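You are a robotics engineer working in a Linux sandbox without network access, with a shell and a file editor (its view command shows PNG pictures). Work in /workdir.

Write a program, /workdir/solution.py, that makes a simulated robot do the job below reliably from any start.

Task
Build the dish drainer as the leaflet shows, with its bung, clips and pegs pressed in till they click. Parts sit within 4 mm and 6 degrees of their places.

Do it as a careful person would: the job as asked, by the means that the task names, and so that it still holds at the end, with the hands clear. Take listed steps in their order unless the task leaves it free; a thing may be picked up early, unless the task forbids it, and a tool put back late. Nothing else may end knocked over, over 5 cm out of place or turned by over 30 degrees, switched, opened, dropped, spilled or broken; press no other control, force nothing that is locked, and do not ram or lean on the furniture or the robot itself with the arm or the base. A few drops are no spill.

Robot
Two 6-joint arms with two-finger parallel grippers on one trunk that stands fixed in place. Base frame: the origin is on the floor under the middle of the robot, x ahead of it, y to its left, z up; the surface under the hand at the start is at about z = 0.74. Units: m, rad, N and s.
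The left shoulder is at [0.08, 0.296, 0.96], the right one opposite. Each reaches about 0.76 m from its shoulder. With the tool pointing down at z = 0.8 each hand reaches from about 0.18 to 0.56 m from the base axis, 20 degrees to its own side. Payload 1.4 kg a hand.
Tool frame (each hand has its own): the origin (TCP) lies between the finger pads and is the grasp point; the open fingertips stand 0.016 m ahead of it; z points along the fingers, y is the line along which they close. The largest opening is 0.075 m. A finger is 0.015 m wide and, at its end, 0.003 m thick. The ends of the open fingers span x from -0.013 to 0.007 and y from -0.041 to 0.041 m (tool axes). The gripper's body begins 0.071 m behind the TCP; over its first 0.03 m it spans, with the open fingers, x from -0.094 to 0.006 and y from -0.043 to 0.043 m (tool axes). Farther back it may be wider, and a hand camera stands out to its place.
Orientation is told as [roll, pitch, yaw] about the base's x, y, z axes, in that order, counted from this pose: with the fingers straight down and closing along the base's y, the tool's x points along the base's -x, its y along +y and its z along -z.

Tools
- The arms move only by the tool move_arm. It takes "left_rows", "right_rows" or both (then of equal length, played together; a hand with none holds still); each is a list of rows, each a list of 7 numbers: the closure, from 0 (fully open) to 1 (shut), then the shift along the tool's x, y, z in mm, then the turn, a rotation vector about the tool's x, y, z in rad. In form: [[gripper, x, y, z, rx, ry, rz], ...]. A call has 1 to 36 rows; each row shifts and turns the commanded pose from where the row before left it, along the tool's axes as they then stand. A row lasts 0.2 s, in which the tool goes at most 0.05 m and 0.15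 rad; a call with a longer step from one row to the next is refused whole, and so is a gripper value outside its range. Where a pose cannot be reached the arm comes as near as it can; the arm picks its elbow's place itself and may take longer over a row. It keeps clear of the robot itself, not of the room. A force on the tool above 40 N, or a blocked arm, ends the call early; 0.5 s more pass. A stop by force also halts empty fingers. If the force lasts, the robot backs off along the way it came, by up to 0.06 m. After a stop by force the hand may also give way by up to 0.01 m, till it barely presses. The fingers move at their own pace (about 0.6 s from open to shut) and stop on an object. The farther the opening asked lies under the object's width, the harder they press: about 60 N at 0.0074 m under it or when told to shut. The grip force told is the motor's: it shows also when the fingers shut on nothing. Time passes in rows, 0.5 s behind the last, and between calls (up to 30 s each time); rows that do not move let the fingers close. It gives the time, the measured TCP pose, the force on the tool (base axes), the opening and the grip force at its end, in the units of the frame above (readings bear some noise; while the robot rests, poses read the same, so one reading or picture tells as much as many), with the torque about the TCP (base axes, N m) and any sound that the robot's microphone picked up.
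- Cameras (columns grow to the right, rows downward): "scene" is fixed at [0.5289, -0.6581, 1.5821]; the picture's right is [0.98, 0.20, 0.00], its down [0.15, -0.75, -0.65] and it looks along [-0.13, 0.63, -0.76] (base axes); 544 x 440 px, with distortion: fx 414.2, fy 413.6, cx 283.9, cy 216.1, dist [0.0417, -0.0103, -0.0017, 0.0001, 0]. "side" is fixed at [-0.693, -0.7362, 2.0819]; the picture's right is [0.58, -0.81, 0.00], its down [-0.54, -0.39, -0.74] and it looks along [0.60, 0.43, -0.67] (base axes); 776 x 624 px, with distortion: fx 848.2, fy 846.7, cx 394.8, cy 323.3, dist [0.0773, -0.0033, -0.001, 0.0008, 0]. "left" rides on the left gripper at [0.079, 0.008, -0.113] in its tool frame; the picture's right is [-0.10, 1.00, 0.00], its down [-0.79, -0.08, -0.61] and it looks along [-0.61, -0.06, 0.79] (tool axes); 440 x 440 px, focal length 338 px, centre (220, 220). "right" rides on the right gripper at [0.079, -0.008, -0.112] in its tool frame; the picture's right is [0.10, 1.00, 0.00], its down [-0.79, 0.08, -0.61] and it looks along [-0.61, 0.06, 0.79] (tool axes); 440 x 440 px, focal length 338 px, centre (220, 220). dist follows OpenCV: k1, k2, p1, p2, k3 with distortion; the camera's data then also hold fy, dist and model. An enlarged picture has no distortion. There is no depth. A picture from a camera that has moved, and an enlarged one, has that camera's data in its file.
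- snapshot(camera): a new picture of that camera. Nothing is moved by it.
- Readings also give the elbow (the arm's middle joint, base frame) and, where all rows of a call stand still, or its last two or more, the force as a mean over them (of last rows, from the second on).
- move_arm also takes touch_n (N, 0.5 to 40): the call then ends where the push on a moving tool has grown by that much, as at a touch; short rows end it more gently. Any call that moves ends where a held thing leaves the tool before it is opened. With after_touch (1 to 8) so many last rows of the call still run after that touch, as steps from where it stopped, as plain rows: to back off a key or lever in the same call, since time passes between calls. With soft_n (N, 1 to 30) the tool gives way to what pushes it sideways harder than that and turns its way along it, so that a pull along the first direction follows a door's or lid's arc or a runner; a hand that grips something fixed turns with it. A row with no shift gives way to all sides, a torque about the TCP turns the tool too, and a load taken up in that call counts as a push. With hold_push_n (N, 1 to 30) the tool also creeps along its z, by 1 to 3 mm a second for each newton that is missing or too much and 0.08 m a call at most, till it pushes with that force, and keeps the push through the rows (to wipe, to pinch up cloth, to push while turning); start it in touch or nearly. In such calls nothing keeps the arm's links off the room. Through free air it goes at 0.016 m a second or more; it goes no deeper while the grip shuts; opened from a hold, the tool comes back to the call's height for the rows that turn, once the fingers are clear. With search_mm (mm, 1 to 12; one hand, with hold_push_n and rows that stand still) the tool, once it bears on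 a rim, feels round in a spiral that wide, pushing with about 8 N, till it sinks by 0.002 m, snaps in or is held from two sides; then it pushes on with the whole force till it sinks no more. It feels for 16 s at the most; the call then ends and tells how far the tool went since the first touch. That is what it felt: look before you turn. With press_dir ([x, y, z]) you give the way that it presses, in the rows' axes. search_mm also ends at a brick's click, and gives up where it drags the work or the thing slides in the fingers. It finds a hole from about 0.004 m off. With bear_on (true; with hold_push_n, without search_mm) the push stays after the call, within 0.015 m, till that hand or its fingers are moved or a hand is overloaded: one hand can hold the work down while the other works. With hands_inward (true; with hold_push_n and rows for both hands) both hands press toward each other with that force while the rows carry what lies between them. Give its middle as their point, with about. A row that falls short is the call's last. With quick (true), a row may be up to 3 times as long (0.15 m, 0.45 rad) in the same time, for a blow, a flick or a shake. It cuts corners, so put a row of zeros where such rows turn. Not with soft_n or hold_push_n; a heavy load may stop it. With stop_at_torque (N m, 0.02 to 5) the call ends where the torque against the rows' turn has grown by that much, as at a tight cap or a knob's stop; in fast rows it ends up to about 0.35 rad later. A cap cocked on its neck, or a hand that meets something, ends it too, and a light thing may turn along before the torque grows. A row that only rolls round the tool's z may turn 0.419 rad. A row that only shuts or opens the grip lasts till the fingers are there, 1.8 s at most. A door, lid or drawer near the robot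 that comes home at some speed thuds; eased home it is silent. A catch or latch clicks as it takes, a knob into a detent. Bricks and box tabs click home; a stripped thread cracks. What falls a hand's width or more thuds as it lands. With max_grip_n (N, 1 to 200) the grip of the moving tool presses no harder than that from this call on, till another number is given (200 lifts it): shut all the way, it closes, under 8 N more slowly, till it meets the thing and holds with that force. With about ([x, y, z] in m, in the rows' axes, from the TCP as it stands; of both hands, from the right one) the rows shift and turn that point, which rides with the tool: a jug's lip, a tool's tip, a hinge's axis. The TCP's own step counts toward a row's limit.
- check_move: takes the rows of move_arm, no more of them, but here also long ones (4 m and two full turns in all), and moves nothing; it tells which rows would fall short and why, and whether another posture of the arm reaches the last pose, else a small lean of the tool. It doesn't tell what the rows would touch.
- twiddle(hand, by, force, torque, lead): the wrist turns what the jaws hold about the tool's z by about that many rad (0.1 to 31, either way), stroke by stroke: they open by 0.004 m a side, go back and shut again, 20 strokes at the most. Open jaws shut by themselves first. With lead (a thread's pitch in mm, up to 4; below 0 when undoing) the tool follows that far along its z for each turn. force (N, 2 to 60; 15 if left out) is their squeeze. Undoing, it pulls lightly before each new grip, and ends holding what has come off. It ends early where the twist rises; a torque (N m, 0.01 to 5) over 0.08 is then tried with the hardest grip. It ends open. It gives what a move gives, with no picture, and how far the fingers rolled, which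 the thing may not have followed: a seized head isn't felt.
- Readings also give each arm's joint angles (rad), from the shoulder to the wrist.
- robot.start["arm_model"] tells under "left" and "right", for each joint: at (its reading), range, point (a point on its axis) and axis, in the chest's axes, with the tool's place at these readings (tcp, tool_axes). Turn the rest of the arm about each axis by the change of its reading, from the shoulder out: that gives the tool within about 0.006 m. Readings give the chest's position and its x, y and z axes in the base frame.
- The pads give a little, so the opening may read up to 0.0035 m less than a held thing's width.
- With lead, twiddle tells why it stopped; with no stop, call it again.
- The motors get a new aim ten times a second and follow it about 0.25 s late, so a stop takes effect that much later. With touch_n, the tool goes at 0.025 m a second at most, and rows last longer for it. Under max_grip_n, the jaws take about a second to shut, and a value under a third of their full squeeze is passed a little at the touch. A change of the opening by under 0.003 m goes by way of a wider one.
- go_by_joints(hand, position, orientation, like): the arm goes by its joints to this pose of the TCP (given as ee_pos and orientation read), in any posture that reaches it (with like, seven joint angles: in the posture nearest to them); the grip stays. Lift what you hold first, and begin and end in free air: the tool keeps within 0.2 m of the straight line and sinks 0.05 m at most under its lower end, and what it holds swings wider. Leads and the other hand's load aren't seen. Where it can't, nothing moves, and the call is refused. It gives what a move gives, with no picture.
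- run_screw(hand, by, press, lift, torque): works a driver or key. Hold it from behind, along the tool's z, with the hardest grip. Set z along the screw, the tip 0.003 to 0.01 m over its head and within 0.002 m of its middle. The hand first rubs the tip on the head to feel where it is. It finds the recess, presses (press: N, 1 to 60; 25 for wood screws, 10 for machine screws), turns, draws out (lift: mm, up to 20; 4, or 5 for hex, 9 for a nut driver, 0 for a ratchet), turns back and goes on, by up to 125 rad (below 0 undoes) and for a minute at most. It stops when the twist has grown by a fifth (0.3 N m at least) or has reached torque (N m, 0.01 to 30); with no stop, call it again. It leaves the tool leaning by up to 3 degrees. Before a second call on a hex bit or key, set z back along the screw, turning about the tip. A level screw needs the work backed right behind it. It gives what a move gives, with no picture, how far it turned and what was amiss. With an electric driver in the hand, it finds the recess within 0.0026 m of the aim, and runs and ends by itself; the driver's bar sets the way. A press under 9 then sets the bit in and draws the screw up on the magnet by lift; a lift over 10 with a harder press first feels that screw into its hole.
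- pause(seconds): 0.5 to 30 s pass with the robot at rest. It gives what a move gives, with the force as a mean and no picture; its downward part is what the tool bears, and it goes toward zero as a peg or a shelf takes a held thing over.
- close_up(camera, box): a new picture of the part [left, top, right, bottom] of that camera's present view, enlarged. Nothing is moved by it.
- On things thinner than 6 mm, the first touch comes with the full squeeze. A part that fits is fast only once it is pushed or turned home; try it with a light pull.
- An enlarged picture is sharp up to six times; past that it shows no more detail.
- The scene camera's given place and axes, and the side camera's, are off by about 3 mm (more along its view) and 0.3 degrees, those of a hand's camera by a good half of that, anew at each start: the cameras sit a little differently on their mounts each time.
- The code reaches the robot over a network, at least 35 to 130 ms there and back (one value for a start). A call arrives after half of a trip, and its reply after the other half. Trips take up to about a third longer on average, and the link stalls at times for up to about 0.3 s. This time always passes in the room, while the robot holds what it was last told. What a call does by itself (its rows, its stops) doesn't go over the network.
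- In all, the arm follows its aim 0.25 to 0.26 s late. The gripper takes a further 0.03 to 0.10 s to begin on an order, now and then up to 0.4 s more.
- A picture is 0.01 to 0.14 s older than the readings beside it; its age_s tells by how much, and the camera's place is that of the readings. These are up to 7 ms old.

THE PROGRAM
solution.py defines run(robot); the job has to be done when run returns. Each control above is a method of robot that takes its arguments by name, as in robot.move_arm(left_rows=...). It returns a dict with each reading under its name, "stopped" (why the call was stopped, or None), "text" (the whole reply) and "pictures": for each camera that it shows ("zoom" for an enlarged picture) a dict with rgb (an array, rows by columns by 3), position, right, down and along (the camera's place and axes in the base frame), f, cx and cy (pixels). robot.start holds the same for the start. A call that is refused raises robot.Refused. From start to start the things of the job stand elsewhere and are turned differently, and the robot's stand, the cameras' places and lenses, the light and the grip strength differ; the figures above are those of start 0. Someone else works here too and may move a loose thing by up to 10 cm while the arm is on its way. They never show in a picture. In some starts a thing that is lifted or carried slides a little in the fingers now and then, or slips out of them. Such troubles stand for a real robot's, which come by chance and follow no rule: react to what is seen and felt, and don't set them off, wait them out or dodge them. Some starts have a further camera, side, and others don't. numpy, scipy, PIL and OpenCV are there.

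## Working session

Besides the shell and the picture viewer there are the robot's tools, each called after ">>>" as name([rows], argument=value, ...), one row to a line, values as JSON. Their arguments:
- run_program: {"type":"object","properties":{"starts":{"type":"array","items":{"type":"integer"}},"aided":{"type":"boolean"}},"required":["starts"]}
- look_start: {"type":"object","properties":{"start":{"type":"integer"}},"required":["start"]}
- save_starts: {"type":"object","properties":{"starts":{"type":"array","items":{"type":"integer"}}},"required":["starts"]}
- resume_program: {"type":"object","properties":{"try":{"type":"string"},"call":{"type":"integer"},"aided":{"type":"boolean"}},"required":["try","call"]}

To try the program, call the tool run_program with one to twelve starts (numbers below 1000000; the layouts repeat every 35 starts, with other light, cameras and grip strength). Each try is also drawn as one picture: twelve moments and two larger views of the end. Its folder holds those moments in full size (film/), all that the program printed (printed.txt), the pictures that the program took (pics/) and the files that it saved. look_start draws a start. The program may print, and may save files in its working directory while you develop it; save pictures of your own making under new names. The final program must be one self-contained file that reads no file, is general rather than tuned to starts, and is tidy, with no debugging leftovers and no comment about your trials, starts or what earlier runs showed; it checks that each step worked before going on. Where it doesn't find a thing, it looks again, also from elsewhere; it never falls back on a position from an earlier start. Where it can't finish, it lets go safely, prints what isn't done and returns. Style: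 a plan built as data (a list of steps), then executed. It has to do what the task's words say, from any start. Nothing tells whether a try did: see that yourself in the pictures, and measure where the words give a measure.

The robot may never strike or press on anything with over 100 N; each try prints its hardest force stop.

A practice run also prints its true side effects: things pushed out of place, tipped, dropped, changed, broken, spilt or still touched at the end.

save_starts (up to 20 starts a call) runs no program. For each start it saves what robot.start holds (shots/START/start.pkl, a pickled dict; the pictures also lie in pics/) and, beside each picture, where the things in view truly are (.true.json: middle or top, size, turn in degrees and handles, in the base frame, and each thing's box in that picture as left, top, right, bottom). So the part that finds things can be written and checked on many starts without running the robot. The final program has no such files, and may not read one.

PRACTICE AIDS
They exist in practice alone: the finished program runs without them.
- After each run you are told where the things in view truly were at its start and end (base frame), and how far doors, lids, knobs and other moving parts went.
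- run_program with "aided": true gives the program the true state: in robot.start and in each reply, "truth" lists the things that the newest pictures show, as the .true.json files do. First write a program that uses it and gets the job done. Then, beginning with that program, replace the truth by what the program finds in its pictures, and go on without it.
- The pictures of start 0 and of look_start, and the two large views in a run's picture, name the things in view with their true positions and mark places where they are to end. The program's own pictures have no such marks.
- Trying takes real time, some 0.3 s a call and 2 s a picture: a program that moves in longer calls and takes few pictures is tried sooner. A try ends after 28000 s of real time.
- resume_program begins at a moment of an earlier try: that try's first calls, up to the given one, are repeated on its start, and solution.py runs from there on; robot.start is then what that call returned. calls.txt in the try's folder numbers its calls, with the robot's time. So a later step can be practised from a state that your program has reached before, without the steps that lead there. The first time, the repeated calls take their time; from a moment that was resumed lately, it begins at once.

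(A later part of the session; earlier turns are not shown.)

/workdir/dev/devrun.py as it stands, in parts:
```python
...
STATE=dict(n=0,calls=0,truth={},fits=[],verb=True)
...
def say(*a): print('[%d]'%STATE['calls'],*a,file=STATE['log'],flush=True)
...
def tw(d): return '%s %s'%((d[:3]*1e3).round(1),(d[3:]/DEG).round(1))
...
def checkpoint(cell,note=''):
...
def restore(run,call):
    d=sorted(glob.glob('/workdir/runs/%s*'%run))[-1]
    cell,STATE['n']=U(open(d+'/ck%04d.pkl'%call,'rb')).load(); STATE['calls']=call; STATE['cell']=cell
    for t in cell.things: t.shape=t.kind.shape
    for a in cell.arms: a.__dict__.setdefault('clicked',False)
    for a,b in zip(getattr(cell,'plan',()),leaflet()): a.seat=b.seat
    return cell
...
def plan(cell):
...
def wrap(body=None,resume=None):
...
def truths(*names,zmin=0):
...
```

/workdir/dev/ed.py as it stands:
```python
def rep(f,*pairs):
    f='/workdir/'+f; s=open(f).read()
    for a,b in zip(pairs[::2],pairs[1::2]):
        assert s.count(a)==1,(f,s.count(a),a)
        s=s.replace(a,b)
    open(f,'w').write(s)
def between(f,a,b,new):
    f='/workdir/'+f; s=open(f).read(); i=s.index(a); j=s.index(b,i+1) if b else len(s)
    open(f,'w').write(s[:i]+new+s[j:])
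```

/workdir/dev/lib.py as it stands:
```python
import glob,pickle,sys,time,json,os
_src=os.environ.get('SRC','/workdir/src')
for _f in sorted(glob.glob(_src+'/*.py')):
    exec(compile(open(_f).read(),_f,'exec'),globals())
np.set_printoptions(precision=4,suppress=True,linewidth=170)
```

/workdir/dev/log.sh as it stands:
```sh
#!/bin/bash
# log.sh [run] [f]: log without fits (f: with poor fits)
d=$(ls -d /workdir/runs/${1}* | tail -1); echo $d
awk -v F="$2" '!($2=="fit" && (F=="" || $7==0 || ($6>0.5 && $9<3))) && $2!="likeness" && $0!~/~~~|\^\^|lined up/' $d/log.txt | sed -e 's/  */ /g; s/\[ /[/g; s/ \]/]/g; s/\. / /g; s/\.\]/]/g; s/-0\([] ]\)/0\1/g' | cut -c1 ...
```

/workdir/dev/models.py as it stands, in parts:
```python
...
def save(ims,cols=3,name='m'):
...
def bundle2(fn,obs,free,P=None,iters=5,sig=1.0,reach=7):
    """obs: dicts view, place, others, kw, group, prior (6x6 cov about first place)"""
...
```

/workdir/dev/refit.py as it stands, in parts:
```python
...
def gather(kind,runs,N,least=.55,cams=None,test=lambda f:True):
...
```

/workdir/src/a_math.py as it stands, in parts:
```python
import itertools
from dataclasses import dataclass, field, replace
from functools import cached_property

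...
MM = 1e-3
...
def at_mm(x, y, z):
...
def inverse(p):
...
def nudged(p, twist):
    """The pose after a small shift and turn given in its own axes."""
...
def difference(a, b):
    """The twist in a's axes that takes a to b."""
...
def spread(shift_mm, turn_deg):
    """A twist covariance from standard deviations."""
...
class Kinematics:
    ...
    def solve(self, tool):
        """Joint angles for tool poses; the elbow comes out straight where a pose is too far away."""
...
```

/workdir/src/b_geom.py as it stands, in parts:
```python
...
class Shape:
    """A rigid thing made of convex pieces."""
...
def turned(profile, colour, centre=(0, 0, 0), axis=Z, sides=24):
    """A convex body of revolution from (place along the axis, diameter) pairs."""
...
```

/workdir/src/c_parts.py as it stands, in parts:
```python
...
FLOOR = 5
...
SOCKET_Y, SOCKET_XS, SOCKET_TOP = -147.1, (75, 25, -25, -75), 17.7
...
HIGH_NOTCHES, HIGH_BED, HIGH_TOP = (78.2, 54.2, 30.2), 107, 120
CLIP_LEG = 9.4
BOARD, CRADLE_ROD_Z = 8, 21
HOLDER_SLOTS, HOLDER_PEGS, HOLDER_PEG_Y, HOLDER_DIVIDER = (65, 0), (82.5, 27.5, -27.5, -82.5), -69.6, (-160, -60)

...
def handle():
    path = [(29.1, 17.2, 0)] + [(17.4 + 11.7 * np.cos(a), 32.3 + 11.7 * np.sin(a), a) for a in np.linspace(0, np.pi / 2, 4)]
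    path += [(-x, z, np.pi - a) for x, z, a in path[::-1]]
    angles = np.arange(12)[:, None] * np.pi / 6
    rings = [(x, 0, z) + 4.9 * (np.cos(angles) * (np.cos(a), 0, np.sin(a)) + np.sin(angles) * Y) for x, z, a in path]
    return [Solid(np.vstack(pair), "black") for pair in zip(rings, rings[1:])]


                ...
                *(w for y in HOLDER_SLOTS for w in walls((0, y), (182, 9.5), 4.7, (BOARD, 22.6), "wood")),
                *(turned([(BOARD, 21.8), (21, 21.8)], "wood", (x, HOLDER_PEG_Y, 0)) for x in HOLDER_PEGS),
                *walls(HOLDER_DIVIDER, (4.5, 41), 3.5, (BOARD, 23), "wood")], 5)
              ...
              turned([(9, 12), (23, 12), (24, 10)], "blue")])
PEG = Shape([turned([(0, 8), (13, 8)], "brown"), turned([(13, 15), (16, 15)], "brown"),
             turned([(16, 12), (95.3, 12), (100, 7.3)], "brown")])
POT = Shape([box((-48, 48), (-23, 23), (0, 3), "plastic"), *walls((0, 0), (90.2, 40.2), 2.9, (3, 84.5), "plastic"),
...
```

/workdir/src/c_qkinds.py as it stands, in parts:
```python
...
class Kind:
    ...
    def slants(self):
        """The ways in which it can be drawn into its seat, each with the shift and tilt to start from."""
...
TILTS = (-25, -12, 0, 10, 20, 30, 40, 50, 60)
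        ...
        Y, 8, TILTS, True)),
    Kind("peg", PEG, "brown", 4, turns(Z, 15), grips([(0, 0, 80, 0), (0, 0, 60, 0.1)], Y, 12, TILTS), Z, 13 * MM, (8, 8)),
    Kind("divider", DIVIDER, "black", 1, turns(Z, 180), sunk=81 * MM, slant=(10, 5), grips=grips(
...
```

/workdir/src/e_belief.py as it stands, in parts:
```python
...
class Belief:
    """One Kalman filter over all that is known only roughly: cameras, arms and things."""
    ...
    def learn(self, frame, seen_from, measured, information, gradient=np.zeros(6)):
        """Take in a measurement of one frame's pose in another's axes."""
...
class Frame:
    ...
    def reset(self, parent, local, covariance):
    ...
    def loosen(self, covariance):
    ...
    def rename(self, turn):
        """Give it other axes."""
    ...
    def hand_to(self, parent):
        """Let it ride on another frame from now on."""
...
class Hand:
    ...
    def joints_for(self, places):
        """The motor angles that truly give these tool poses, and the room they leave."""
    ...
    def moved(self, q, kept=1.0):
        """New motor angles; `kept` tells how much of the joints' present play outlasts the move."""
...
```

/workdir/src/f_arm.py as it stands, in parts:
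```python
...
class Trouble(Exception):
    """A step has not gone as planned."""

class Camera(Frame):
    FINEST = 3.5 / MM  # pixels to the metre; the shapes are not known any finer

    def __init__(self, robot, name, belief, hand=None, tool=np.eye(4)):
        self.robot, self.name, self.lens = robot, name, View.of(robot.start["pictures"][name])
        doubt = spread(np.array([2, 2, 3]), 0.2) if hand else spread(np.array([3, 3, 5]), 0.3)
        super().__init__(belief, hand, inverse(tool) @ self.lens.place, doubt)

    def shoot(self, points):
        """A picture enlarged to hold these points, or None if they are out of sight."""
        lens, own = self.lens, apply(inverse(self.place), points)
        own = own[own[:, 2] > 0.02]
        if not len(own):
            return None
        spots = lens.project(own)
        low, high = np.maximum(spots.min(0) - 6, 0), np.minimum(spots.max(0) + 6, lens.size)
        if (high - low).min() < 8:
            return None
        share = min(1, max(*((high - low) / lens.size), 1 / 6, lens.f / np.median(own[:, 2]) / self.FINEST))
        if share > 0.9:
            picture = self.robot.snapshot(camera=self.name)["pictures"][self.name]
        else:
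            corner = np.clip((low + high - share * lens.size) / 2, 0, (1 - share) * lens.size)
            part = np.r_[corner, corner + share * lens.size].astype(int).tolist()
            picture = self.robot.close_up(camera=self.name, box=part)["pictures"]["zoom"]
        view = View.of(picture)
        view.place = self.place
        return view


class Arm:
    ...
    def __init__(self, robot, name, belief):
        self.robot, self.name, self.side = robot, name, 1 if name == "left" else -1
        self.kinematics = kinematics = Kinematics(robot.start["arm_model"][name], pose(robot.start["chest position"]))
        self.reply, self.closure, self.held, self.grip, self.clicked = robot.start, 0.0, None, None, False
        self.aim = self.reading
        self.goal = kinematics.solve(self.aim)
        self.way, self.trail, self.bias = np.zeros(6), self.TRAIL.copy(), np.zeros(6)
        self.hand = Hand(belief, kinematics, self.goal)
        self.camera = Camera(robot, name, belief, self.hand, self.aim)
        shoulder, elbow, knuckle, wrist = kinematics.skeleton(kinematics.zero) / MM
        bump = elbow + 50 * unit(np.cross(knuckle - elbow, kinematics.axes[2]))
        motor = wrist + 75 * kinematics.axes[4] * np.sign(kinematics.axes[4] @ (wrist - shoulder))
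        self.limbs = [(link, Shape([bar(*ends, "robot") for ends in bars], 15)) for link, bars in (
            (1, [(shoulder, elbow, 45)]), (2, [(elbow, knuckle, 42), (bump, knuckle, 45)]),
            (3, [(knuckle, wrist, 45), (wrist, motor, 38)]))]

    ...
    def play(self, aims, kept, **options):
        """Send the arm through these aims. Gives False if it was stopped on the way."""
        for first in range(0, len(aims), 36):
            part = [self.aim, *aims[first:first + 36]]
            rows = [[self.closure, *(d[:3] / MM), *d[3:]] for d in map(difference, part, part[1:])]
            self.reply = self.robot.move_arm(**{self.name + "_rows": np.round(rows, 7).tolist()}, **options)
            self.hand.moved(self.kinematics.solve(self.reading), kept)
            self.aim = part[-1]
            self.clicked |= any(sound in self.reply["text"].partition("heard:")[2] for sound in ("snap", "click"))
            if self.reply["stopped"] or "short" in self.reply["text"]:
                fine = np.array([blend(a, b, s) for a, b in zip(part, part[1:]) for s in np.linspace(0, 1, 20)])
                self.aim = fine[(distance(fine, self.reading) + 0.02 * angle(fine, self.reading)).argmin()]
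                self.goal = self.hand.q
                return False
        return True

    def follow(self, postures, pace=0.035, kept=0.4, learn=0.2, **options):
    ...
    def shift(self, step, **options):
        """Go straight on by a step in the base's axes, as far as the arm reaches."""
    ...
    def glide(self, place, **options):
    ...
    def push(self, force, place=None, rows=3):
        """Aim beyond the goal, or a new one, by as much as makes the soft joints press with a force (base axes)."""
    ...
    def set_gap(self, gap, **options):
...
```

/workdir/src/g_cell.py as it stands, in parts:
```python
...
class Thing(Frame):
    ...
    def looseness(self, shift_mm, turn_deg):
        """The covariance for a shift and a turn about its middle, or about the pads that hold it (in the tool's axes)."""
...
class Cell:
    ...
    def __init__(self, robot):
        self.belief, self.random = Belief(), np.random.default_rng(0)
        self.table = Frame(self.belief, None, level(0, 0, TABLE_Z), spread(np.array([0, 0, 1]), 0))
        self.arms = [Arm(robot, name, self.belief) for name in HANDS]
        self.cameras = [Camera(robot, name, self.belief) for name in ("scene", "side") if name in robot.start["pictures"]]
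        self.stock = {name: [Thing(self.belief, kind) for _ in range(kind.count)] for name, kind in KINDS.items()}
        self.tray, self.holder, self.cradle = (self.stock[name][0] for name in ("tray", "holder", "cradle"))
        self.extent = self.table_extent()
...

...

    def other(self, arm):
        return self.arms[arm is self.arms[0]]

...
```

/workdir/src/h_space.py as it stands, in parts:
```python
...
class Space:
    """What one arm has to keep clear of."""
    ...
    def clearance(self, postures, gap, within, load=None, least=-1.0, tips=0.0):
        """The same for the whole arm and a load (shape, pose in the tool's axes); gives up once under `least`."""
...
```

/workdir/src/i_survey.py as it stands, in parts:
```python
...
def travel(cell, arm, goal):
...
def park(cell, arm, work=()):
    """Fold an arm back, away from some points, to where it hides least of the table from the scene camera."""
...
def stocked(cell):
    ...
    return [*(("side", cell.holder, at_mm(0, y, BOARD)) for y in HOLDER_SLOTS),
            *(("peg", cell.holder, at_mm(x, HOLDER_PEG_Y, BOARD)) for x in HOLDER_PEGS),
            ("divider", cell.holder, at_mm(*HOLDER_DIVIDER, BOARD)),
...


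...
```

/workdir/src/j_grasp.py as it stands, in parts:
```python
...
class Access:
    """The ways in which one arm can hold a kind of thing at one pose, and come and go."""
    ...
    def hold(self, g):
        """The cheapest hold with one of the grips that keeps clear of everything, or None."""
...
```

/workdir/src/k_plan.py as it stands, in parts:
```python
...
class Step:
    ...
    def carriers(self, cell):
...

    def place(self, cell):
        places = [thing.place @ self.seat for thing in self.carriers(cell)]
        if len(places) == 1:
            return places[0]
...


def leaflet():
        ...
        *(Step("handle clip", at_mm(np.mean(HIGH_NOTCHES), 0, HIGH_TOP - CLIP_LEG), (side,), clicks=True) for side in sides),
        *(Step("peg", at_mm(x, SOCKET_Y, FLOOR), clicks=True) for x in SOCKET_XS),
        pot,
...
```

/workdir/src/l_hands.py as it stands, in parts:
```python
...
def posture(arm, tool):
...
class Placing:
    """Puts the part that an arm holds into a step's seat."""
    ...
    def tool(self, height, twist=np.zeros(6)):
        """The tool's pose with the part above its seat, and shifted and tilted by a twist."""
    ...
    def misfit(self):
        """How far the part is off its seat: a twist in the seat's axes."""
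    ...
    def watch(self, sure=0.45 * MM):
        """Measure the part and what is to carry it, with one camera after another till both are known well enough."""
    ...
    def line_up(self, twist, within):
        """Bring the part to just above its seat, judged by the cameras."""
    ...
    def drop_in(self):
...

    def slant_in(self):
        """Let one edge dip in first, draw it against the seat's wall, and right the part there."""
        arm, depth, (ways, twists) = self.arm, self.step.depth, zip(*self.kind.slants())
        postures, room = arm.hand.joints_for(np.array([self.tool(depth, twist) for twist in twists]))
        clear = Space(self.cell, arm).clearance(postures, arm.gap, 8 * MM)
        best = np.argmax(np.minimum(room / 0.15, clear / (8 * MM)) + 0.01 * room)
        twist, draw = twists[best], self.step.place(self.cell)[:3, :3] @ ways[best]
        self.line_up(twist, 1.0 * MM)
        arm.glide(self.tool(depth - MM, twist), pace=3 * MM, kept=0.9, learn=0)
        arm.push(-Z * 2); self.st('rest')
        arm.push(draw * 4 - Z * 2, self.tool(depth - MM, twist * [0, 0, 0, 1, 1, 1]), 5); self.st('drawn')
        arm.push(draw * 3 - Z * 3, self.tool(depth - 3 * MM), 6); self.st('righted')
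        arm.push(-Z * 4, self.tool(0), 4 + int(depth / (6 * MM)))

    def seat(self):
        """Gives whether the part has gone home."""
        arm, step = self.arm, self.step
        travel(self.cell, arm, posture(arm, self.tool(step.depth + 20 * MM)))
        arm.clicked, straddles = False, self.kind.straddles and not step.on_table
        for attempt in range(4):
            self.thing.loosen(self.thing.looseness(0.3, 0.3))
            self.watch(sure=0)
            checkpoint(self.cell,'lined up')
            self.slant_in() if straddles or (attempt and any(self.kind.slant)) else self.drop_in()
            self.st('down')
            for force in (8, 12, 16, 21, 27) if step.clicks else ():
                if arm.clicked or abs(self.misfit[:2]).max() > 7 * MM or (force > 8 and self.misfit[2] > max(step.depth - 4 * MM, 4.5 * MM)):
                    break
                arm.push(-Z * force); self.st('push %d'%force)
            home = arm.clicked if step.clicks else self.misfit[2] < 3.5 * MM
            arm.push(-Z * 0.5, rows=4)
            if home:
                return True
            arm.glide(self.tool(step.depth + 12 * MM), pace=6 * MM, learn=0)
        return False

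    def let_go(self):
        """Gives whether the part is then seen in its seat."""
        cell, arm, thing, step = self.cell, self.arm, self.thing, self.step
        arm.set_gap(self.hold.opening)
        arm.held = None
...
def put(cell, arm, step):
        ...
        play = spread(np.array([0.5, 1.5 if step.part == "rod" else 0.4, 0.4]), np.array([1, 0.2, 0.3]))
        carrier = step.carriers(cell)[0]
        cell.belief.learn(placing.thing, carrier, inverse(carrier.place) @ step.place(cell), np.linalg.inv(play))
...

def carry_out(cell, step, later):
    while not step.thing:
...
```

View /workdir/pics/m.png

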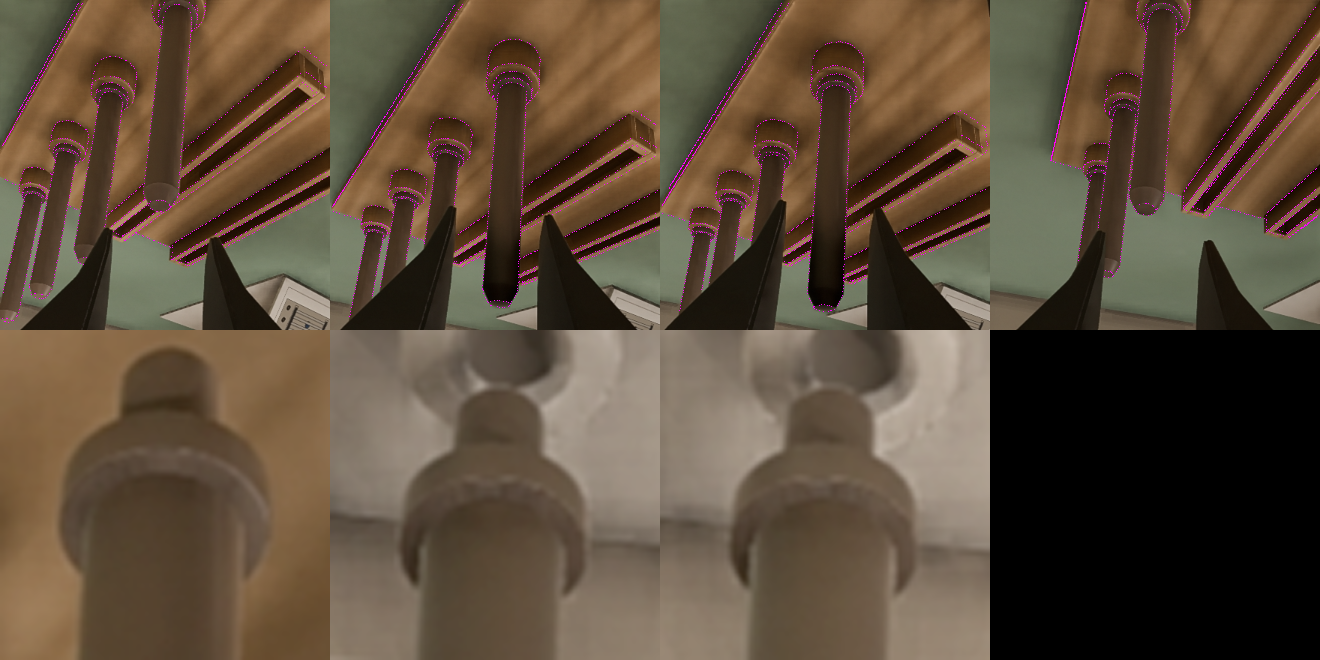

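```bash
cd /workdir && cat > /tmp/r3.py <<'E'
import sys; sys.path.insert(0,'/workdir/dev')
from refit import *
def peg(d=11.6,H=106,cd=16,c0=14,c1=17.5,tip=4.6,tipd=7,sd=8,s0=0.):
    return Shape([turned([(c1,d),(H-tip,d),(H,tipd)],'brown'),turned([(c0,cd),(c1,cd)],'brown'),turned([(s0,sd),(c0,sd)],'brown')])
obs=gather('peg',['020'],12,.4,test=lambda f:f['held'] and f['call']<560)
for o in obs: o['place']=nudged(o['place'],np.r_[0,0,-.0012,0,0,0]); o['prior']=spread(2,1.5)
bundle2(peg,obs,['s0','sd','c0'],iters=6,reach=9,sig=2)
obs=gather('handle clip',['019','020'],24,.6)
P=dict(W=14.6,leg=9.4,top=17.2,lx=12,lw=8.7,lg=8.8,lo=14.6,hd=9.8,hx=29.1,hz=44,hr=11.7)
bundle2(handle_shape,obs,list(P),P,iters=4,reach=5)
E
python /tmp/r3.py; grep -n "def \|^[A-Z]" src/a_math.py | cut -c1-150
```

```text
scores [0.72 0.63 0.63 0.6  0.44 0.55 0.61 0.66 0.63 0.72 0.65 0.67]
s0=3.06(0.19), sd=7.53(0.14), c0=13.99(0.11)
scores [0.87 0.85 0.81 0.72 0.87 0.79 0.83 0.8  0.87 0.82 0.73 0.82 0.74 0.87 0.7  0.73 0.87 0.83 0.8  0.84 0.82 0.81 0.85 0.74]
W=14.39(0.03), leg=9.83(0.17), top=17.44(0.17), lx=12.01(0.04), lw=8.93(0.08), lg=8.85(0.95), lo=13.92(0.33), hd=9.87(0.03), hx=29.03(0.03), hz=43.56(0.17), hr=12.16(0.12)
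10:MM = 1e-3
11:DEG = np.pi / 180
12:X, Y, Z = np.eye(3)
13:HANDS = ("left", "right")
14:FINGERS_DOWN = np.diag([-1.0, 1.0, -1.0])
19:def unit(v):
23:def rot(vector):
27:def rotvec(matrix):
31:def pose(place=(0, 0, 0), turn=np.eye(3)):
39:def at_mm(x, y, z):
43:def inverse(p):
48:def apply(p, points):
52:def shifted(p, step):
56:def nudged(p, twist):
61:def difference(a, b):
67:def blend(a, b, share):
71:def carry_twist(p):
79:def spread(shift_mm, turn_deg):
84:def level(x, y, z=0.0, yaw=0.0):
88:def distance(a, b):
92:def angle(a, b):
96:def heading(p):
107:    def __init__(self, model, chest):
122:    def _angles(self, tool):
130:        def dot(a, b):
139:    def solve(self, tool):
152:    def room(self, q):
158:    def links(self, q):
167:    def forward(self, q):
170:    def skeleton(self, q):
176:    def gravity(self, q):
188:    def jacobian(self, q):
```

```bash
cd /workdir && sed -n 1,9p src/a_math.py && python - <<'E'
import sys; sys.path.insert(0,'dev')
from ed import *
rep('src/c_parts.py','''PEG = Shape([turned([(0, 8), (13, 8)], "brown"), turned([(13, 15), (16, 15)], "brown"),
             turned([(16, 12), (95.3, 12), (100, 7.3)], "brown")])''','''PEG = Shape([turned([(0, 7.6), (11, 7.6)], "brown"), turned([(11, 15.9), (14.5, 15.9)], "brown"),
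             turned([(14.5, 11.6), (98.4, 11.6), (103, 7)], "brown")])''',
'(82.5, 27.5, -27.5, -82.5), -69.6,','(82.5, 27.5, -27.5, -82.5), -70,',
'[(BOARD, 21.8), (21, 21.8)]','[(BOARD, 21.6), (21, 21.6)]',
'CLIP_LEG = 9.4','CLIP_LEG, PEG_SHANK = 9.5, 11',
'(0, 7.6), (11, 7.6)], "brown"), turned([(11, 15.9)','(0, 7.6), (PEG_SHANK, 7.6)], "brown"), turned([(PEG_SHANK, 15.9)',
'[(17.4 + 11.7 * np.cos(a), 32.3 + 11.7 * np.sin(a), a)','[(17 + 12 * np.cos(a), 31.4 + 12 * np.sin(a), a)','[(29.1, 17.2, 0)]','[(29, 17.2, 0)]')
rep('src/c_qkinds.py','Y, 12, TILTS), Z, 13 * MM, (8, 8))','Y, 12, TILTS), Z, 11 * MM, (8, 8))')
rep('src/i_survey.py','at_mm(x, HOLDER_PEG_Y, BOARD))','at_mm(x, HOLDER_PEG_Y, BOARD + 3))')
rep('src/k_plan.py','at_mm(x, SOCKET_Y, FLOOR), clicks','at_mm(x, SOCKET_Y, SOCKET_TOP - PEG_SHANK), clicks')

# link with sounds, resync
rep('src/f_arm.py','''class Camera(Frame):''','''class Link:
    """Calls the robot, and keeps track of what its microphone tells about the last catch."""

    def __init__(self, robot):
        self.robot, self.start, self.clicked = robot, robot.start, False

    def __call__(self, control, **arguments):
        try:
            reply = getattr(self.robot, control)(**arguments)
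        except self.robot.Refused as refusal:
            raise Trouble("%s was refused: %s" % (control, refusal)) from None
        for sound in re.findall("snap|click|pop", reply["text"].partition("heard:")[2]):
            self.clicked = sound != "pop"
        return reply


class Camera(Frame):''',
'self.robot.snapshot(camera=self.name)','self.robot("snapshot", camera=self.name)',
'self.robot.close_up(camera=self.name, box=part)','self.robot("close_up", camera=self.name, box=part)',
'self.robot.move_arm(**{','self.robot("move_arm", **{',
'''            self.clicked |= any(sound in self.reply["text"].partition("heard:")[2] for sound in ("snap", "click"))\n''','',
'self.reply, self.closure, self.held, self.grip, self.clicked = robot.start, 0.0, None, None, False','self.reply, self.closure, self.held, self.grip, self.adrift = robot.start, 0.0, None, None, False',
'''                self.goal = self.hand.q
                return False
        return True
''','''                self.goal, self.adrift = self.hand.q, True
                return False
        return True

    def anchor(self):
        """After a stop the robot's aim is known only roughly: set it anew, where the hand is."""
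        if self.adrift:
            self.reply = self.robot("go_by_joints", hand=self.name, position=self.reply[self.name + "_ee_pos"],
                                    orientation=self.reply[self.name + "_orientation"], like=self.reply[self.name + "_joint angles"])
''')
rep('src/f_arm.py','''        if self.adrift:
            self.reply = self.robot("go_by_joints", hand=self.name, position=self.reply[self.name + "_ee_pos"],
                                    orientation=self.reply[self.name + "_orientation"], like=self.reply[self.name + "_joint angles"])
''','''        if self.adrift:
            position, orientation, joints = (self.reply[self.name + key] for key in ("_ee_pos", "_orientation", "_joint angles"))
            self.aim = self.reading
            self.reply = self.robot("go_by_joints", hand=self.name, position=position, orientation=orientation, like=joints)
            self.hand.moved(self.kinematics.solve(self.reading), 0.8)
            self.goal, self.way, self.adrift = self.hand.q, np.zeros(6), False
''')
rep('src/a_math.py','import itertools\n','import itertools\nimport re\n')
rep('src/g_cell.py','''        self.belief, self.random = Belief(), np.random.default_rng(0)
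''','''        self.robot = robot = Link(robot)
        self.belief, self.random = Belief(), np.random.default_rng(0)
''','''    def other(self, arm):''','''    def sway(self, lean_deg):
        """The rack has been touched: its sides may have rocked in their slots, and its rods slid."""
        for thing in self.things:
            if thing.fitted and thing.kind.name == "side":
                thing.loosen(spread(np.array([0.1, 0.2, 0]), np.array([lean_deg, 0, 0])))
            elif thing.fitted and thing.kind.name == "rod":
                thing.loosen(spread(np.array([0.1, lean_deg, 0]), 0))

    def other(self, arm):''')
rep('dev/devrun.py',"    for a in cell.arms: a.__dict__.setdefault('clicked',False)\n","""    for a in cell.arms: a.__dict__.setdefault('adrift',False)
    if not hasattr(cell,'robot'):
        cell.robot=Link(STATE['robot']) if STATE.get('robot') else None
        for o in cell.arms+cell.cameras+[a.camera for a in cell.arms]: o.robot=cell.robot
        for t in cell.stock['peg']:
            if t.parent is cell.holder: t.reset(cell.holder,at_mm(min(HOLDER_PEGS,key=lambda x:abs(x*MM-t.local[0,3])),-70,11),spread(.5,.5))
""")
rep('src/k_plan.py','''    def place(self, cell):''','''    def plumb(self, cell):
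        """The seat's pose with each part under it exactly in its own seat."""
        return (self.hosts[0].plumb(cell) if self.hosts else self.carriers(cell)[0].place) @ self.seat

    def place(self, cell):''')
between('src/l_hands.py','    def slant_in(self):','def carry_out','''    def slant_in(self):
        """Let one edge dip in first, draw it against the seat's wall, and right the part there."""
        arm, depth, (ways, twists) = self.arm, self.step.depth, zip(*self.kind.slants())
        postures, room = arm.hand.joints_for(np.array([self.tool(depth, twist) for twist in twists]))
        clear = Space(self.cell, arm).clearance(postures, arm.gap, 8 * MM)
        best = np.argmax(np.minimum(room / 0.15, clear / (8 * MM)) + 0.01 * room)
        twist, draw = twists[best], self.step.place(self.cell)[:3, :3] @ ways[best]
        self.line_up(twist, 1.0 * MM)
        arm.glide(self.tool(depth - MM, twist), pace=3 * MM, kept=0.9, learn=0)
        arm.push(-Z * 2); self.st('rest')
        arm.push(draw * 4 - Z * 2, self.tool(depth - MM, twist * [0, 0, 0, 1, 1, 1]), 5); self.st('drawn')
        arm.push(draw * 3 - Z * (0 if self.kind.straddles else 3), self.tool(depth - 4 * MM), 6); self.st('righted')
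        if self.kind.straddles:
            self.set_upright(depth - 4 * MM)
        arm.push(-Z * 4, self.tool(0, self.upright), 4 + int(depth / (6 * MM)))

    @property
    def upright(self):
        """The twist from a clip's seat to where that seat is when its side does not lean."""
        return difference(self.step.place(self.cell), self.step.plumb(self.cell)) * [0, 1, 0, 1, 0, 0] * self.kind.straddles

    def set_upright(self, height):
        """With a clip's legs astride a side, bring that side upright: a leaning one jams the rods."""
        self.arm.push(np.zeros(3), self.tool(height, self.upright), 5)
        for attempt in range(3):
            self.arm.hand.moved(self.arm.hand.q, 0.3)
            self.cell.sway(1)
            self.watch(sure=1); self.st('upright'); say(tw(self.misfit-self.upright))
            if (abs(self.misfit - self.upright)[:2] < np.array([0.7, 1.0]) * MM).all():
                break
            self.arm.glide(self.tool(height, self.upright), pace=3 * MM, kept=0.9, learn=0.5)

    def seat(self):
        """Gives whether the part has gone home."""
        arm, step, robot = self.arm, self.step, self.cell.robot
        travel(self.cell, arm, posture(arm, self.tool(step.depth + 20 * MM)))
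        robot.clicked, straddles = False, self.kind.straddles and not step.on_table
        for attempt in range(4):
            self.thing.loosen(self.thing.looseness(0.3, 0.3))
            self.watch(sure=0)
            checkpoint(self.cell,'lined up')
            self.slant_in() if straddles or (attempt and any(self.kind.slant)) else self.drop_in()
            self.st('down')
            for force in (8, 12, 16, 21, 27) if step.clicks else ():
                if robot.clicked or abs(self.misfit[:2]).max() > 7 * MM or (force > 8 and self.misfit[2] > max(step.depth - 4 * MM, 4.5 * MM)):
                    break
                arm.push(-Z * force); self.st('push %d'%force)
            sunk = self.misfit[2] < 3.5 * MM
            arm.push(-Z * 1.5, rows=4)
            self.cell.sway(0.5 * bool(step.hosts))
            if robot.clicked if step.clicks else sunk:
                return True
            arm.glide(self.tool(step.depth + 12 * MM), pace=6 * MM, learn=0)
        return False

    def let_go(self):
        """Gives whether the part then sits in its seat."""
        cell, arm, thing, step = self.cell, self.arm, self.thing, self.step
        carrier, place = step.carriers(cell)[0], nudged(step.place(cell), self.upright)
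        arm.set_gap(self.hold.opening)
        arm.held = None
        thing.reset(carrier, inverse(carrier.place) @ step.place(cell) @ self.hold.twin, np.zeros((6, 6)))
        arm.shift(-self.hold.way(arm.hand.place) * Access.HOVER, pace=8 * MM, learn=0)
        thing.fitted = step.clicks and cell.robot.clicked
        thing.loosen(thing.looseness(*(0.4, 0.4) if thing.fitted else (2, 2)))
        seen = self.watch(sure=0); self.st('left')
        seated = thing.fitted or (seen and not step.clicks and np.linalg.norm(self.misfit[:3]) < 3.5 * MM)
        thing.rename(inverse(self.hold.twin))
        if len(step.hosts) > 1:
            thing.hand_to(cell.tray)
        return seated


def put(cell, arm, step):
    placing = Placing(cell, arm, step)
    if not placing.seat():
        raise Trouble("does not go in")
    if not placing.let_go():
        return False
    if not step.on_table:
        play = spread(np.array([0.5, 1.5 if step.part == "rod" else 0.4, 0.4]), np.array([1, 0.2, 0.3]))
        carrier = step.carriers(cell)[0]
        cell.belief.learn(placing.thing, carrier, inverse(carrier.place) @ step.place(cell), np.linalg.inv(play))
    return True


''')
rep('src/l_hands.py','carrier, place = step.carriers(cell)[0], nudged(step.place(cell), self.upright)','carrier = step.carriers(cell)[0]')
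E
cat > solution.py <<'E'
import sys; sys.path.insert(0,'/workdir/dev')
from devrun import *
def st(self,n):
    say(n,tw(self.misfit),'F',self.arm.force)
    if n in('left','upright','down'): say('T',truths('side','rod','handle',zmin=.8) if 'clip' in self.kind.name else truths('pot'))
Placing.st=st
@wrap(resume=('019',443))
def run(cell):
    PL=plan(cell)
    for i,step in enumerate(PL): carry_out(cell,step,PL[i+1:])
    for a in cell.arms:
        park(cell,a)
        say('aim-read',tw(difference(a.aim,a.reading))); a.adrift=True; a.anchor(); say(a.reply['text'][:300],'aim-read',tw(difference(a.aim,a.reading)))
E
python -c "
import sys; sys.path.insert(0,'dev')
from devrun import *
c=restore('019',443); print(len(c.things))"
```

```text
import itertools
from dataclasses import dataclass, field, replace
from functools import cached_property

import cv2
import numpy as np
from scipy.spatial import ConvexHull
from scipy.spatial.transform import Rotation

24
```

>>> resume_program(try="runs/019_start0", call=443, aided=true)

```text
start 0: the program ran to its end; ended at 1096 s after 258 calls; force stops 0; side effects: none; picture: runs/021_start0/film.png
truly, at the start (base frame, m): rack side middle [0.535, -0.256, 0.808], turned -94.0 degrees; rack side middle [0.53, -0.321, 0.808], turned -94.0 degrees; rack rod middle [0.28, 0.392, 0.761], turned -81.0 degrees; rack rod middle [0.319, 0.398, 0.761], turned -81.0 degrees; rack rod middle [0.359, 0.404, 0.761], turned -81.0 degrees; rack rod middle [0.397, 0.41, 0.761], turned -81.0 degrees; rack rod middle [0.438, 0.416, 0.761], turned -81.0 degrees; rack rod middle [0.566, 0.386, 0.746], turned -91.0 degrees; rack rod middle [0.517, 0.428, 0.761], turned -81.0 degrees; cutlery pot middle [0.343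, -0.243, 0.79], turned -28.0 degrees; pot divider middle [0.366, -0.37, 0.798], turned -94.0 degrees; drain bung middle [0.3, -0.131, 0.752], turned -123.0 degrees; long clip middle [0.249, 0.167, 0.749], turned 33.0 degrees; handle clip middle [0.328, 0.103, 0.765], turned 0.0 degrees; long clip middle [0.246, 0.001, 0.749], turned -12.0 degrees; handle clip middle [0.311, 0.016, 0.765], turned -3.0 degrees
truly, at the end (base frame, m): rack side middle [0.46, -0.07, 0.805], turned -90.0 degrees; rack side middle [0.46, 0.139, 0.805], turned -90.0 degrees; rack rod middle [0.538, 0.033, 0.857], turned 90.0 degrees; rack rod middle [0.409, 0.035, 0.787], turned 90.0 degrees; rack rod middle [0.46, 0.034, 0.787], turned 90.0 degrees; rack rod middle [0.434, 0.035, 0.787], turned 90.0 degrees; rack rod middle [0.383, 0.035, 0.787], turned 90.0 degrees; rack rod middle [0.489, 0.033, 0.857], turned 90.0 degrees; rack rod middle [0.514, 0.037, 0.857], turned 90.0 degrees; cutlery pot middle [0.46, 0.18, 0.787], turned -90.0 degrees; pot divider middle [0.459, 0.179, 0.799], turned 90.0 degrees; drain bung middle [0.415, 0.035, 0.758], turned 87.0 degrees; long clip middle [0.422, 0.139, 0.795], turned 90.0 degrees; handle clip middle [0.514, 0.138, 0.881], turned 90.0 degrees; long clip middle [0.422, -0.07, 0.795], turned -90.0 degrees; handle clip middle [0.514, -0.07, 0.881], turned -90.0 degrees
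```

```bash
cd /workdir && dev/log.sh 021 | grep -v "at grip\|closed gap\|in hand\|CHECK\|T $\|T p" | sed -e 's/ F \[.*//; s/,857\]\/[0-9]*//g; s/,805\]//g' | awk 'NR>1' | grep -v "line up" | head -100
```

```text
[443] ===== handle_clip0 right cost 1.4 [-12 0 19] lean 30 
[464] rest [0 -0.3 8.6] [12.3 -0.1 0.1]
[465] drawn [-1.7 7.6 7] [13.1 0.3 0.4]
[466] righted [-0.9 7.3 4.7] [1 0.1 0.4]
[468] upright [0 0.6 5.4] [1.3 0 0.6]
[468] T s[460,-69/1 s[460,140/0 r[538,34 r[489,35 r[513,35 c[514,-67,885]/1
[468] [0 3.1 5.4] [0 0 0.6]
[470] upright [0.8 0.1 5.3] [0.3 0.1 0.4]
[470] T s[460,-70/0 s[460,139/1 r[538,33 r[489,33 r[513,33 c[515,-70,885]/1
[470] [0.8 0.6 5.3] [-0.1 0.1 0.4]
[472] upright [-0.1 -0.1 3.7] [0 -0.1 0.3]
[472] T s[460,-70/0 s[460,139/1 r[538,33 r[489,33 r[513,33 c[514,-70,884]/1
[472] [-0.1 0.2 3.7] [-0.3 -0.1 0.3]
[473] >> ['heard: snap']
[473] down [-0.7 -0.5 0.3] [0.5 0 -0.1]
[473] T s[460,-70/0 s[460,139/1 r[538,32 r[489,32 r[513,33 c[514,-70,881]/0
[478] left [-0.1 0.2 0.4] [0.5 0 -0.3]
[478] T s[460,-70/0 s[460,139/1 r[538,33 r[489,33 r[513,33 c[514,-70,881]/0
[478] ===== handle_clip1 left cost 1.1 [0 0 18] lean 20 
[499] rest [-0.2 1.2 7.3] [-12.1 -0.1 0]
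[500] drawn [-2.1 -5.7 5.5] [-12.8 0.4 -0.2]
[501] righted [-1.6 -5.6 4] [-1.1 0.4 -0.4]
[503] upright [-0.1 -0.1 2.9] [-1.4 0 -0.5]
[503] T s[460,-69/1 s[460,139/1 r[538,34 r[489,34 r[513,34 c[513,137,884]/1 c[514,-68,881]/1
[503] [-0.1 -2.3 2.9] [0.1 0 -0.5]
[505] upright [-0.1 0.2 2.8] [-0.3 0.1 -0.1]
[505] T s[460,-68/2 s[460,140/0 r[538,36 r[489,36 r[513,36 c[513,140,884]/1 c[514,-65,881]/2
[505] [-0.1 0 2.8] [0.2 0.1 -0.1]
[506] >> ['heard: snap']
[506] down [-0.9 -0.6 -0.9] [-0.4 0.1 -0.2]
[506] T s[460,-68/2 s[460,140/0 r[538,36 r[489,36 r[513,37 c[513,141,881]/1 c[514,-65,881]/2
[511] left [-0.1 0.1 0.3] [0 0.1 -0.1]
[511] T s[460,-70/0 s[460,139/2 r[538,32 r[489,32 r[514,36 c[514,136,881]/2 c[514,-70,881]/0
[511] ===== peg3 right cost 1.1 [0 0 80] lean 30 
[536] down [-0.8 0.1 6.5] [-0.4 -0.1 -0.3]
[537] push 8 [-1.4 -0.5 2.7] [-0.6 0 -0.1]
[538] >> ['heard: snap']
[538] push 12 [-1.5 -1.5 0.4] [-0.8 0.1 -0.1]
[543] left [-0.2 0.6 0.3] [0.2 0.2 0]
[543] ===== peg2 right cost 0.9 [0 0 80] lean 30 
[562] down [-0.4 -0.6 5.4] [-0.2 0 -0.4]
[563] >> ['heard: snap']
[563] push 8 [-1.5 -1.1 0.3] [-0.5 0.1 -0.3]
[568] left [0.1 0.4 0.6] [-0.2 -0.1 0]
[568] ===== peg1 right cost 0.6 [0 0 80] lean 20 
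[592] down [-0.7 -0.3 5.3] [-0.3 -0.1 -0.2]
[593] >> ['heard: snap']
[593] push 8 [-0.9 -0.7 2.1] [-0.2 0 -0.2]
[598] left [-0.1 0.2 0.8] [0 0 0]
[598] ===== peg0 right cost 0.9 [0 0 80] lean 30 
[621] down [-0.7 -0.7 5.7] [-0.1 0 0.2]
[622] >> ['heard: snap']
[622] push 8 [-0.9 -1.4 0.8] [-0.2 0 0.1]
[627] left [-0.2 0.1 0.9] [0 -0.1 0]
[627] ===== pot0 right cost 3.2 [0 0 70] lean 60 
[649] down [-2.3 0.4 -1.9] [-0.1 0.4 0.2]
[654] left [-0.3 0 0.1] [0 0 -0.4]
[654] ===== divider0 right cost 7.4 [0 0 45] lean 45 handover
[693] down [0.3 -0.2 -0.3] [0.2 -0.2 -0.2]
[698] left [0.6 -1.7 -0.8] [-1.6 -0.6 0.1]
[699] aim-read [-0.3 -0.5 -0.7] [-0.2 -0.4 0.3]
[700] clock: 1095.6
left_ee_pos: [0.2233, 0.2846, 1.048]
left_orientation: [0.006, -0.396, -0.096]
left_force: [0.5, -0.9, 0.5]
left_moment: [-0.01, -0.03, -0.02]
left_finger_gap: 0.0228
left_grasp_force: 0.1
left_joint angles: [0.099, -0.553, 0.0, 1.948, 1.353, 1.578, 0.003]
left_elbow: [-0.0574, 0.3094, aim-read [0 0 0] [0 0 0]
[700] aim-read [-2.3 1.5 -2.5] [0.1 -0.1 -0.2]
[701] clock: 1096.4
left_ee_pos: [0.2233, 0.2846, 1.048]
left_orientation: [0.006, -0.396, -0.094]
left_force: [0.4, 1.4, 0.3]
left_moment: [-0.01, 0.02, -0.01]
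left_finger_gap: 0.0228
left_grasp_force: 0.0
left_joint angles: [0.099, -0.553, 0.0, 1.948, 1.353, 1.578, 0.003]
left_elbow: [-0.0574, 0.3094, 1 aim-read [0.4 -0.1 0.3] [0 0.1 0]
[701] real time 734 cpu 40
```

```bash
cd /workdir && python -c "
from PIL import Image
im=Image.open('runs/021_start0/film.png'); w,h=im.size; im.crop((0,400,w,h)).save('pics/m.png')"
```

```text
(no output)
```

View /workdir/pics/m.png

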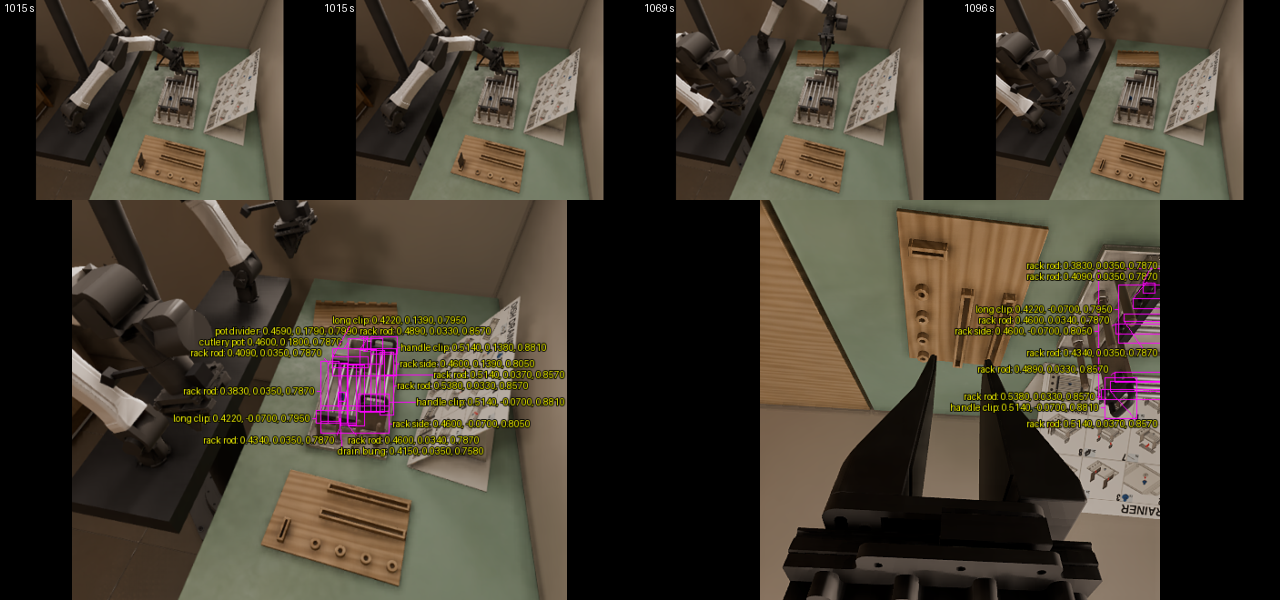

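```bash
cd /workdir && python - <<'E'
import sys; sys.path.insert(0,'dev')
from ed import *
rep('src/l_hands.py','''        best = np.argmax(np.minimum(room / 0.15, clear / (8 * MM)) + 0.01 * room)
''','''        outward = np.sign(np.array(ways)[:, 1] * self.step.hosts[0].seat[1, 3]) if self.kind.straddles else 0
        best = np.argmax(np.minimum(room / 0.15, clear / (8 * MM)) * (1 + 0.4 * outward) + 0.01 * room)
''')
E
cat > solution.py <<'E'
import sys; sys.path.insert(0,'/workdir/dev')
from devrun import *
def st(self,n):
    say(n,tw(self.misfit),truths('side','rod','handle',zmin=.8) if n!='line up' else '')
Placing.st=st
@wrap(resume=('019',443))
def run(cell):
    PL=plan(cell)
    for i,step in enumerate(PL):
        if step.part=='peg': break
        carry_out(cell,step,PL[i+1:])
E
```

```text
(no output)
```

>>> resume_program(try="runs/019_start0", call=443, aided=true)

```text
start 0: the program ran to its end; ended at 792 s after 66 calls; force stops 0; side effects: none; picture: runs/022_start0/film.png
truly, at the start (base frame, m): rack side middle [0.535, -0.256, 0.808], turned -94.0 degrees; rack side middle [0.53, -0.321, 0.808], turned -94.0 degrees; rack rod middle [0.28, 0.392, 0.761], turned -81.0 degrees; rack rod middle [0.319, 0.398, 0.761], turned -81.0 degrees; rack rod middle [0.359, 0.404, 0.761], turned -81.0 degrees; rack rod middle [0.397, 0.41, 0.761], turned -81.0 degrees; rack rod middle [0.438, 0.416, 0.761], turned -81.0 degrees; rack rod middle [0.566, 0.386, 0.746], turned -91.0 degrees; rack rod middle [0.517, 0.428, 0.761], turned -81.0 degrees; cutlery pot middle [0.343, -0.243, 0.79], turned -28.0 degrees; pot divider middle [0.366, -0.37, 0.798], turned -94.0 degrees; drain bung middle [0.3, -0.131, 0.752], turned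 -123.0 degrees; long clip middle [0.249, 0.167, 0.749], turned 33.0 degrees; handle clip middle [0.328, 0.103, 0.765], turned 0.0 degrees; long clip middle [0.246, 0.001, 0.749], turned -12.0 degrees; handle clip middle [0.311, 0.016, 0.765], turned -3.0 degrees
truly, at the end (base frame, m): rack side middle [0.459, -0.07, 0.805], turned -90.0 degrees; rack side middle [0.459, 0.141, 0.805], turned -90.0 degrees; rack rod middle [0.538, 0.036, 0.857], turned 90.0 degrees; rack rod middle [0.409, 0.035, 0.787], turned 90.0 degrees; rack rod middle [0.46, 0.035, 0.787], turned 90.0 degrees; rack rod middle [0.434, 0.035, 0.787], turned 90.0 degrees; rack rod middle [0.382, 0.035, 0.787], turned 90.0 degrees; rack rod middle [0.489, 0.036, 0.857], turned 90.0 degrees; rack rod middle [0.513, 0.036, 0.857], turned 90.0 degrees; cutlery pot middle [0.343, -0.243, 0.79], turned -28.0 degrees; pot divider middle [0.366, -0.37, 0.798], turned -94.0 degrees; drain bung middle [0.415, 0.035, 0.758], turned 87.0 degrees; long clip middle [0.421, 0.141, 0.795], turned 90.0 degrees; handle clip middle [0.513, 0.143, 0.881], turned 90.0 degrees; long clip middle [0.421, -0.07, 0.795], turned -90.0 degrees; handle clip middle [0.513, -0.07, 0.881], turned -90.0 degrees
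```

```bash
cd /workdir && awk '$2!="fit"' runs/022*/log.txt | grep -v "at grip\|closed gap\|in hand\|CHECK\|line up" | sed -e 's/  */ /g; s/,857\]\/[0-9]*//g; s/,805\]//g; s/\[460,//g; s/r\[[0-9]*,/r/g; s/\[ /[/g' | cut -c1-150
```

```text
[443] ===== handle_clip0 right cost 1.4 [-12. 0. 19.] lean 30 
[464] rest [0.4 0.7 7.9] [-12.2 -0.2 -0.3] s-70/0 s140/0 r34 r34 r34 c[514,-63,888]/12
[465] drawn [0.3 -7.7 7.3] [-13.6 0.2 -0.5] s-72/3 s139/1 r32 r32 r32 c[513,-69,887]/14
[466] righted [0.8 -6.9 4.2] [-1.4 0. -0.5] s-72/2 s139/1 r32 r32 r32 c[514,-74,884]/1
[468] upright [0.8 0.7 5.1] [-1.7 0.2 -0.2] s-71/1 s140/0 r34 r34 r34 c[514,-72,885]/1
[468] [0.8 -1.6 5.1] [-0.2 0.2 -0.2]
[470] upright [1.3 0.4 5.1] [-1.6 0.2 -0.4] s-71/1 s140/0 r34 r34 r34 c[515,-72,886]/0
[470] [1.3 -1.3 5.1] [-0.2 0.2 -0.4]
[472] upright [0.1 0.2 3.5] [-1.5 0.1 -0.3] s-71/1 s141/1 r35 r35 r35 c[514,-71,884]/0
[472] [0.1 -0.8 3.5] [-0.2 0.1 -0.3]
[473] >> ['heard: snap']
[473] down [-1. 1.8 -0.8] [-1.1 0.2 0.2] s[459,-70/0 s141/1 r35 r35 r35 c[513,-71,881]/0
[478] left [-0.1 0.3 0.2] [-0.2 0. 0. ] s[459,-70/0 s141/1 r36 r36 r36 c[513,-70,881]/0
[478] ===== handle_clip1 left cost 1.2 [0. 0. 20.] lean 20 
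[499] rest [-1.1 -1.6 6.7] [12.2 0.2 0.1] s[459,-70/0 s141/1 r36 r36 r36 c[512,136,888]/11 c[513,-70,881]/0
[500] drawn [-1.5 7.2 6.3] [13.4 0.5 0.3] s[459,-69/1 s142/3 r38 r38 r38 c[511,140,887]/12 c[513,-68,881]/1
[501] righted [-0.9 6. 3.8] [1.1 0.3 0.2] s[459,-69/1 s142/3 r38 r38 r38 c[512,145,884]/0 c[513,-68,881]/1
[503] upright [-0.3 -0.1 4.4] [0.9 0.3 0.1] s[459,-71/1 s141/1 r35 r35 r35 c[513,141,885]/0 c[513,-72,881]/1
[503] [-0.3 0.6 4.4] [0.3 0.3 0.1]
[504] >> ['heard: snap']
[504] down [0.1 -1.1 -0.8] [0.6 0. 0.2] s[459,-71/1 s[459,140/0 r34 r34 r34 c[513,140,881]/0 c[513,-73,881]/1
[509] left [-0.1 0.2 0.3] [0.3 0.1 0.1] s[459,-70/0 s[459,141/1 r36 r36 r36 c[513,143,881]/1 c[513,-70,881]/0
[509] real time 198 cpu 10
```

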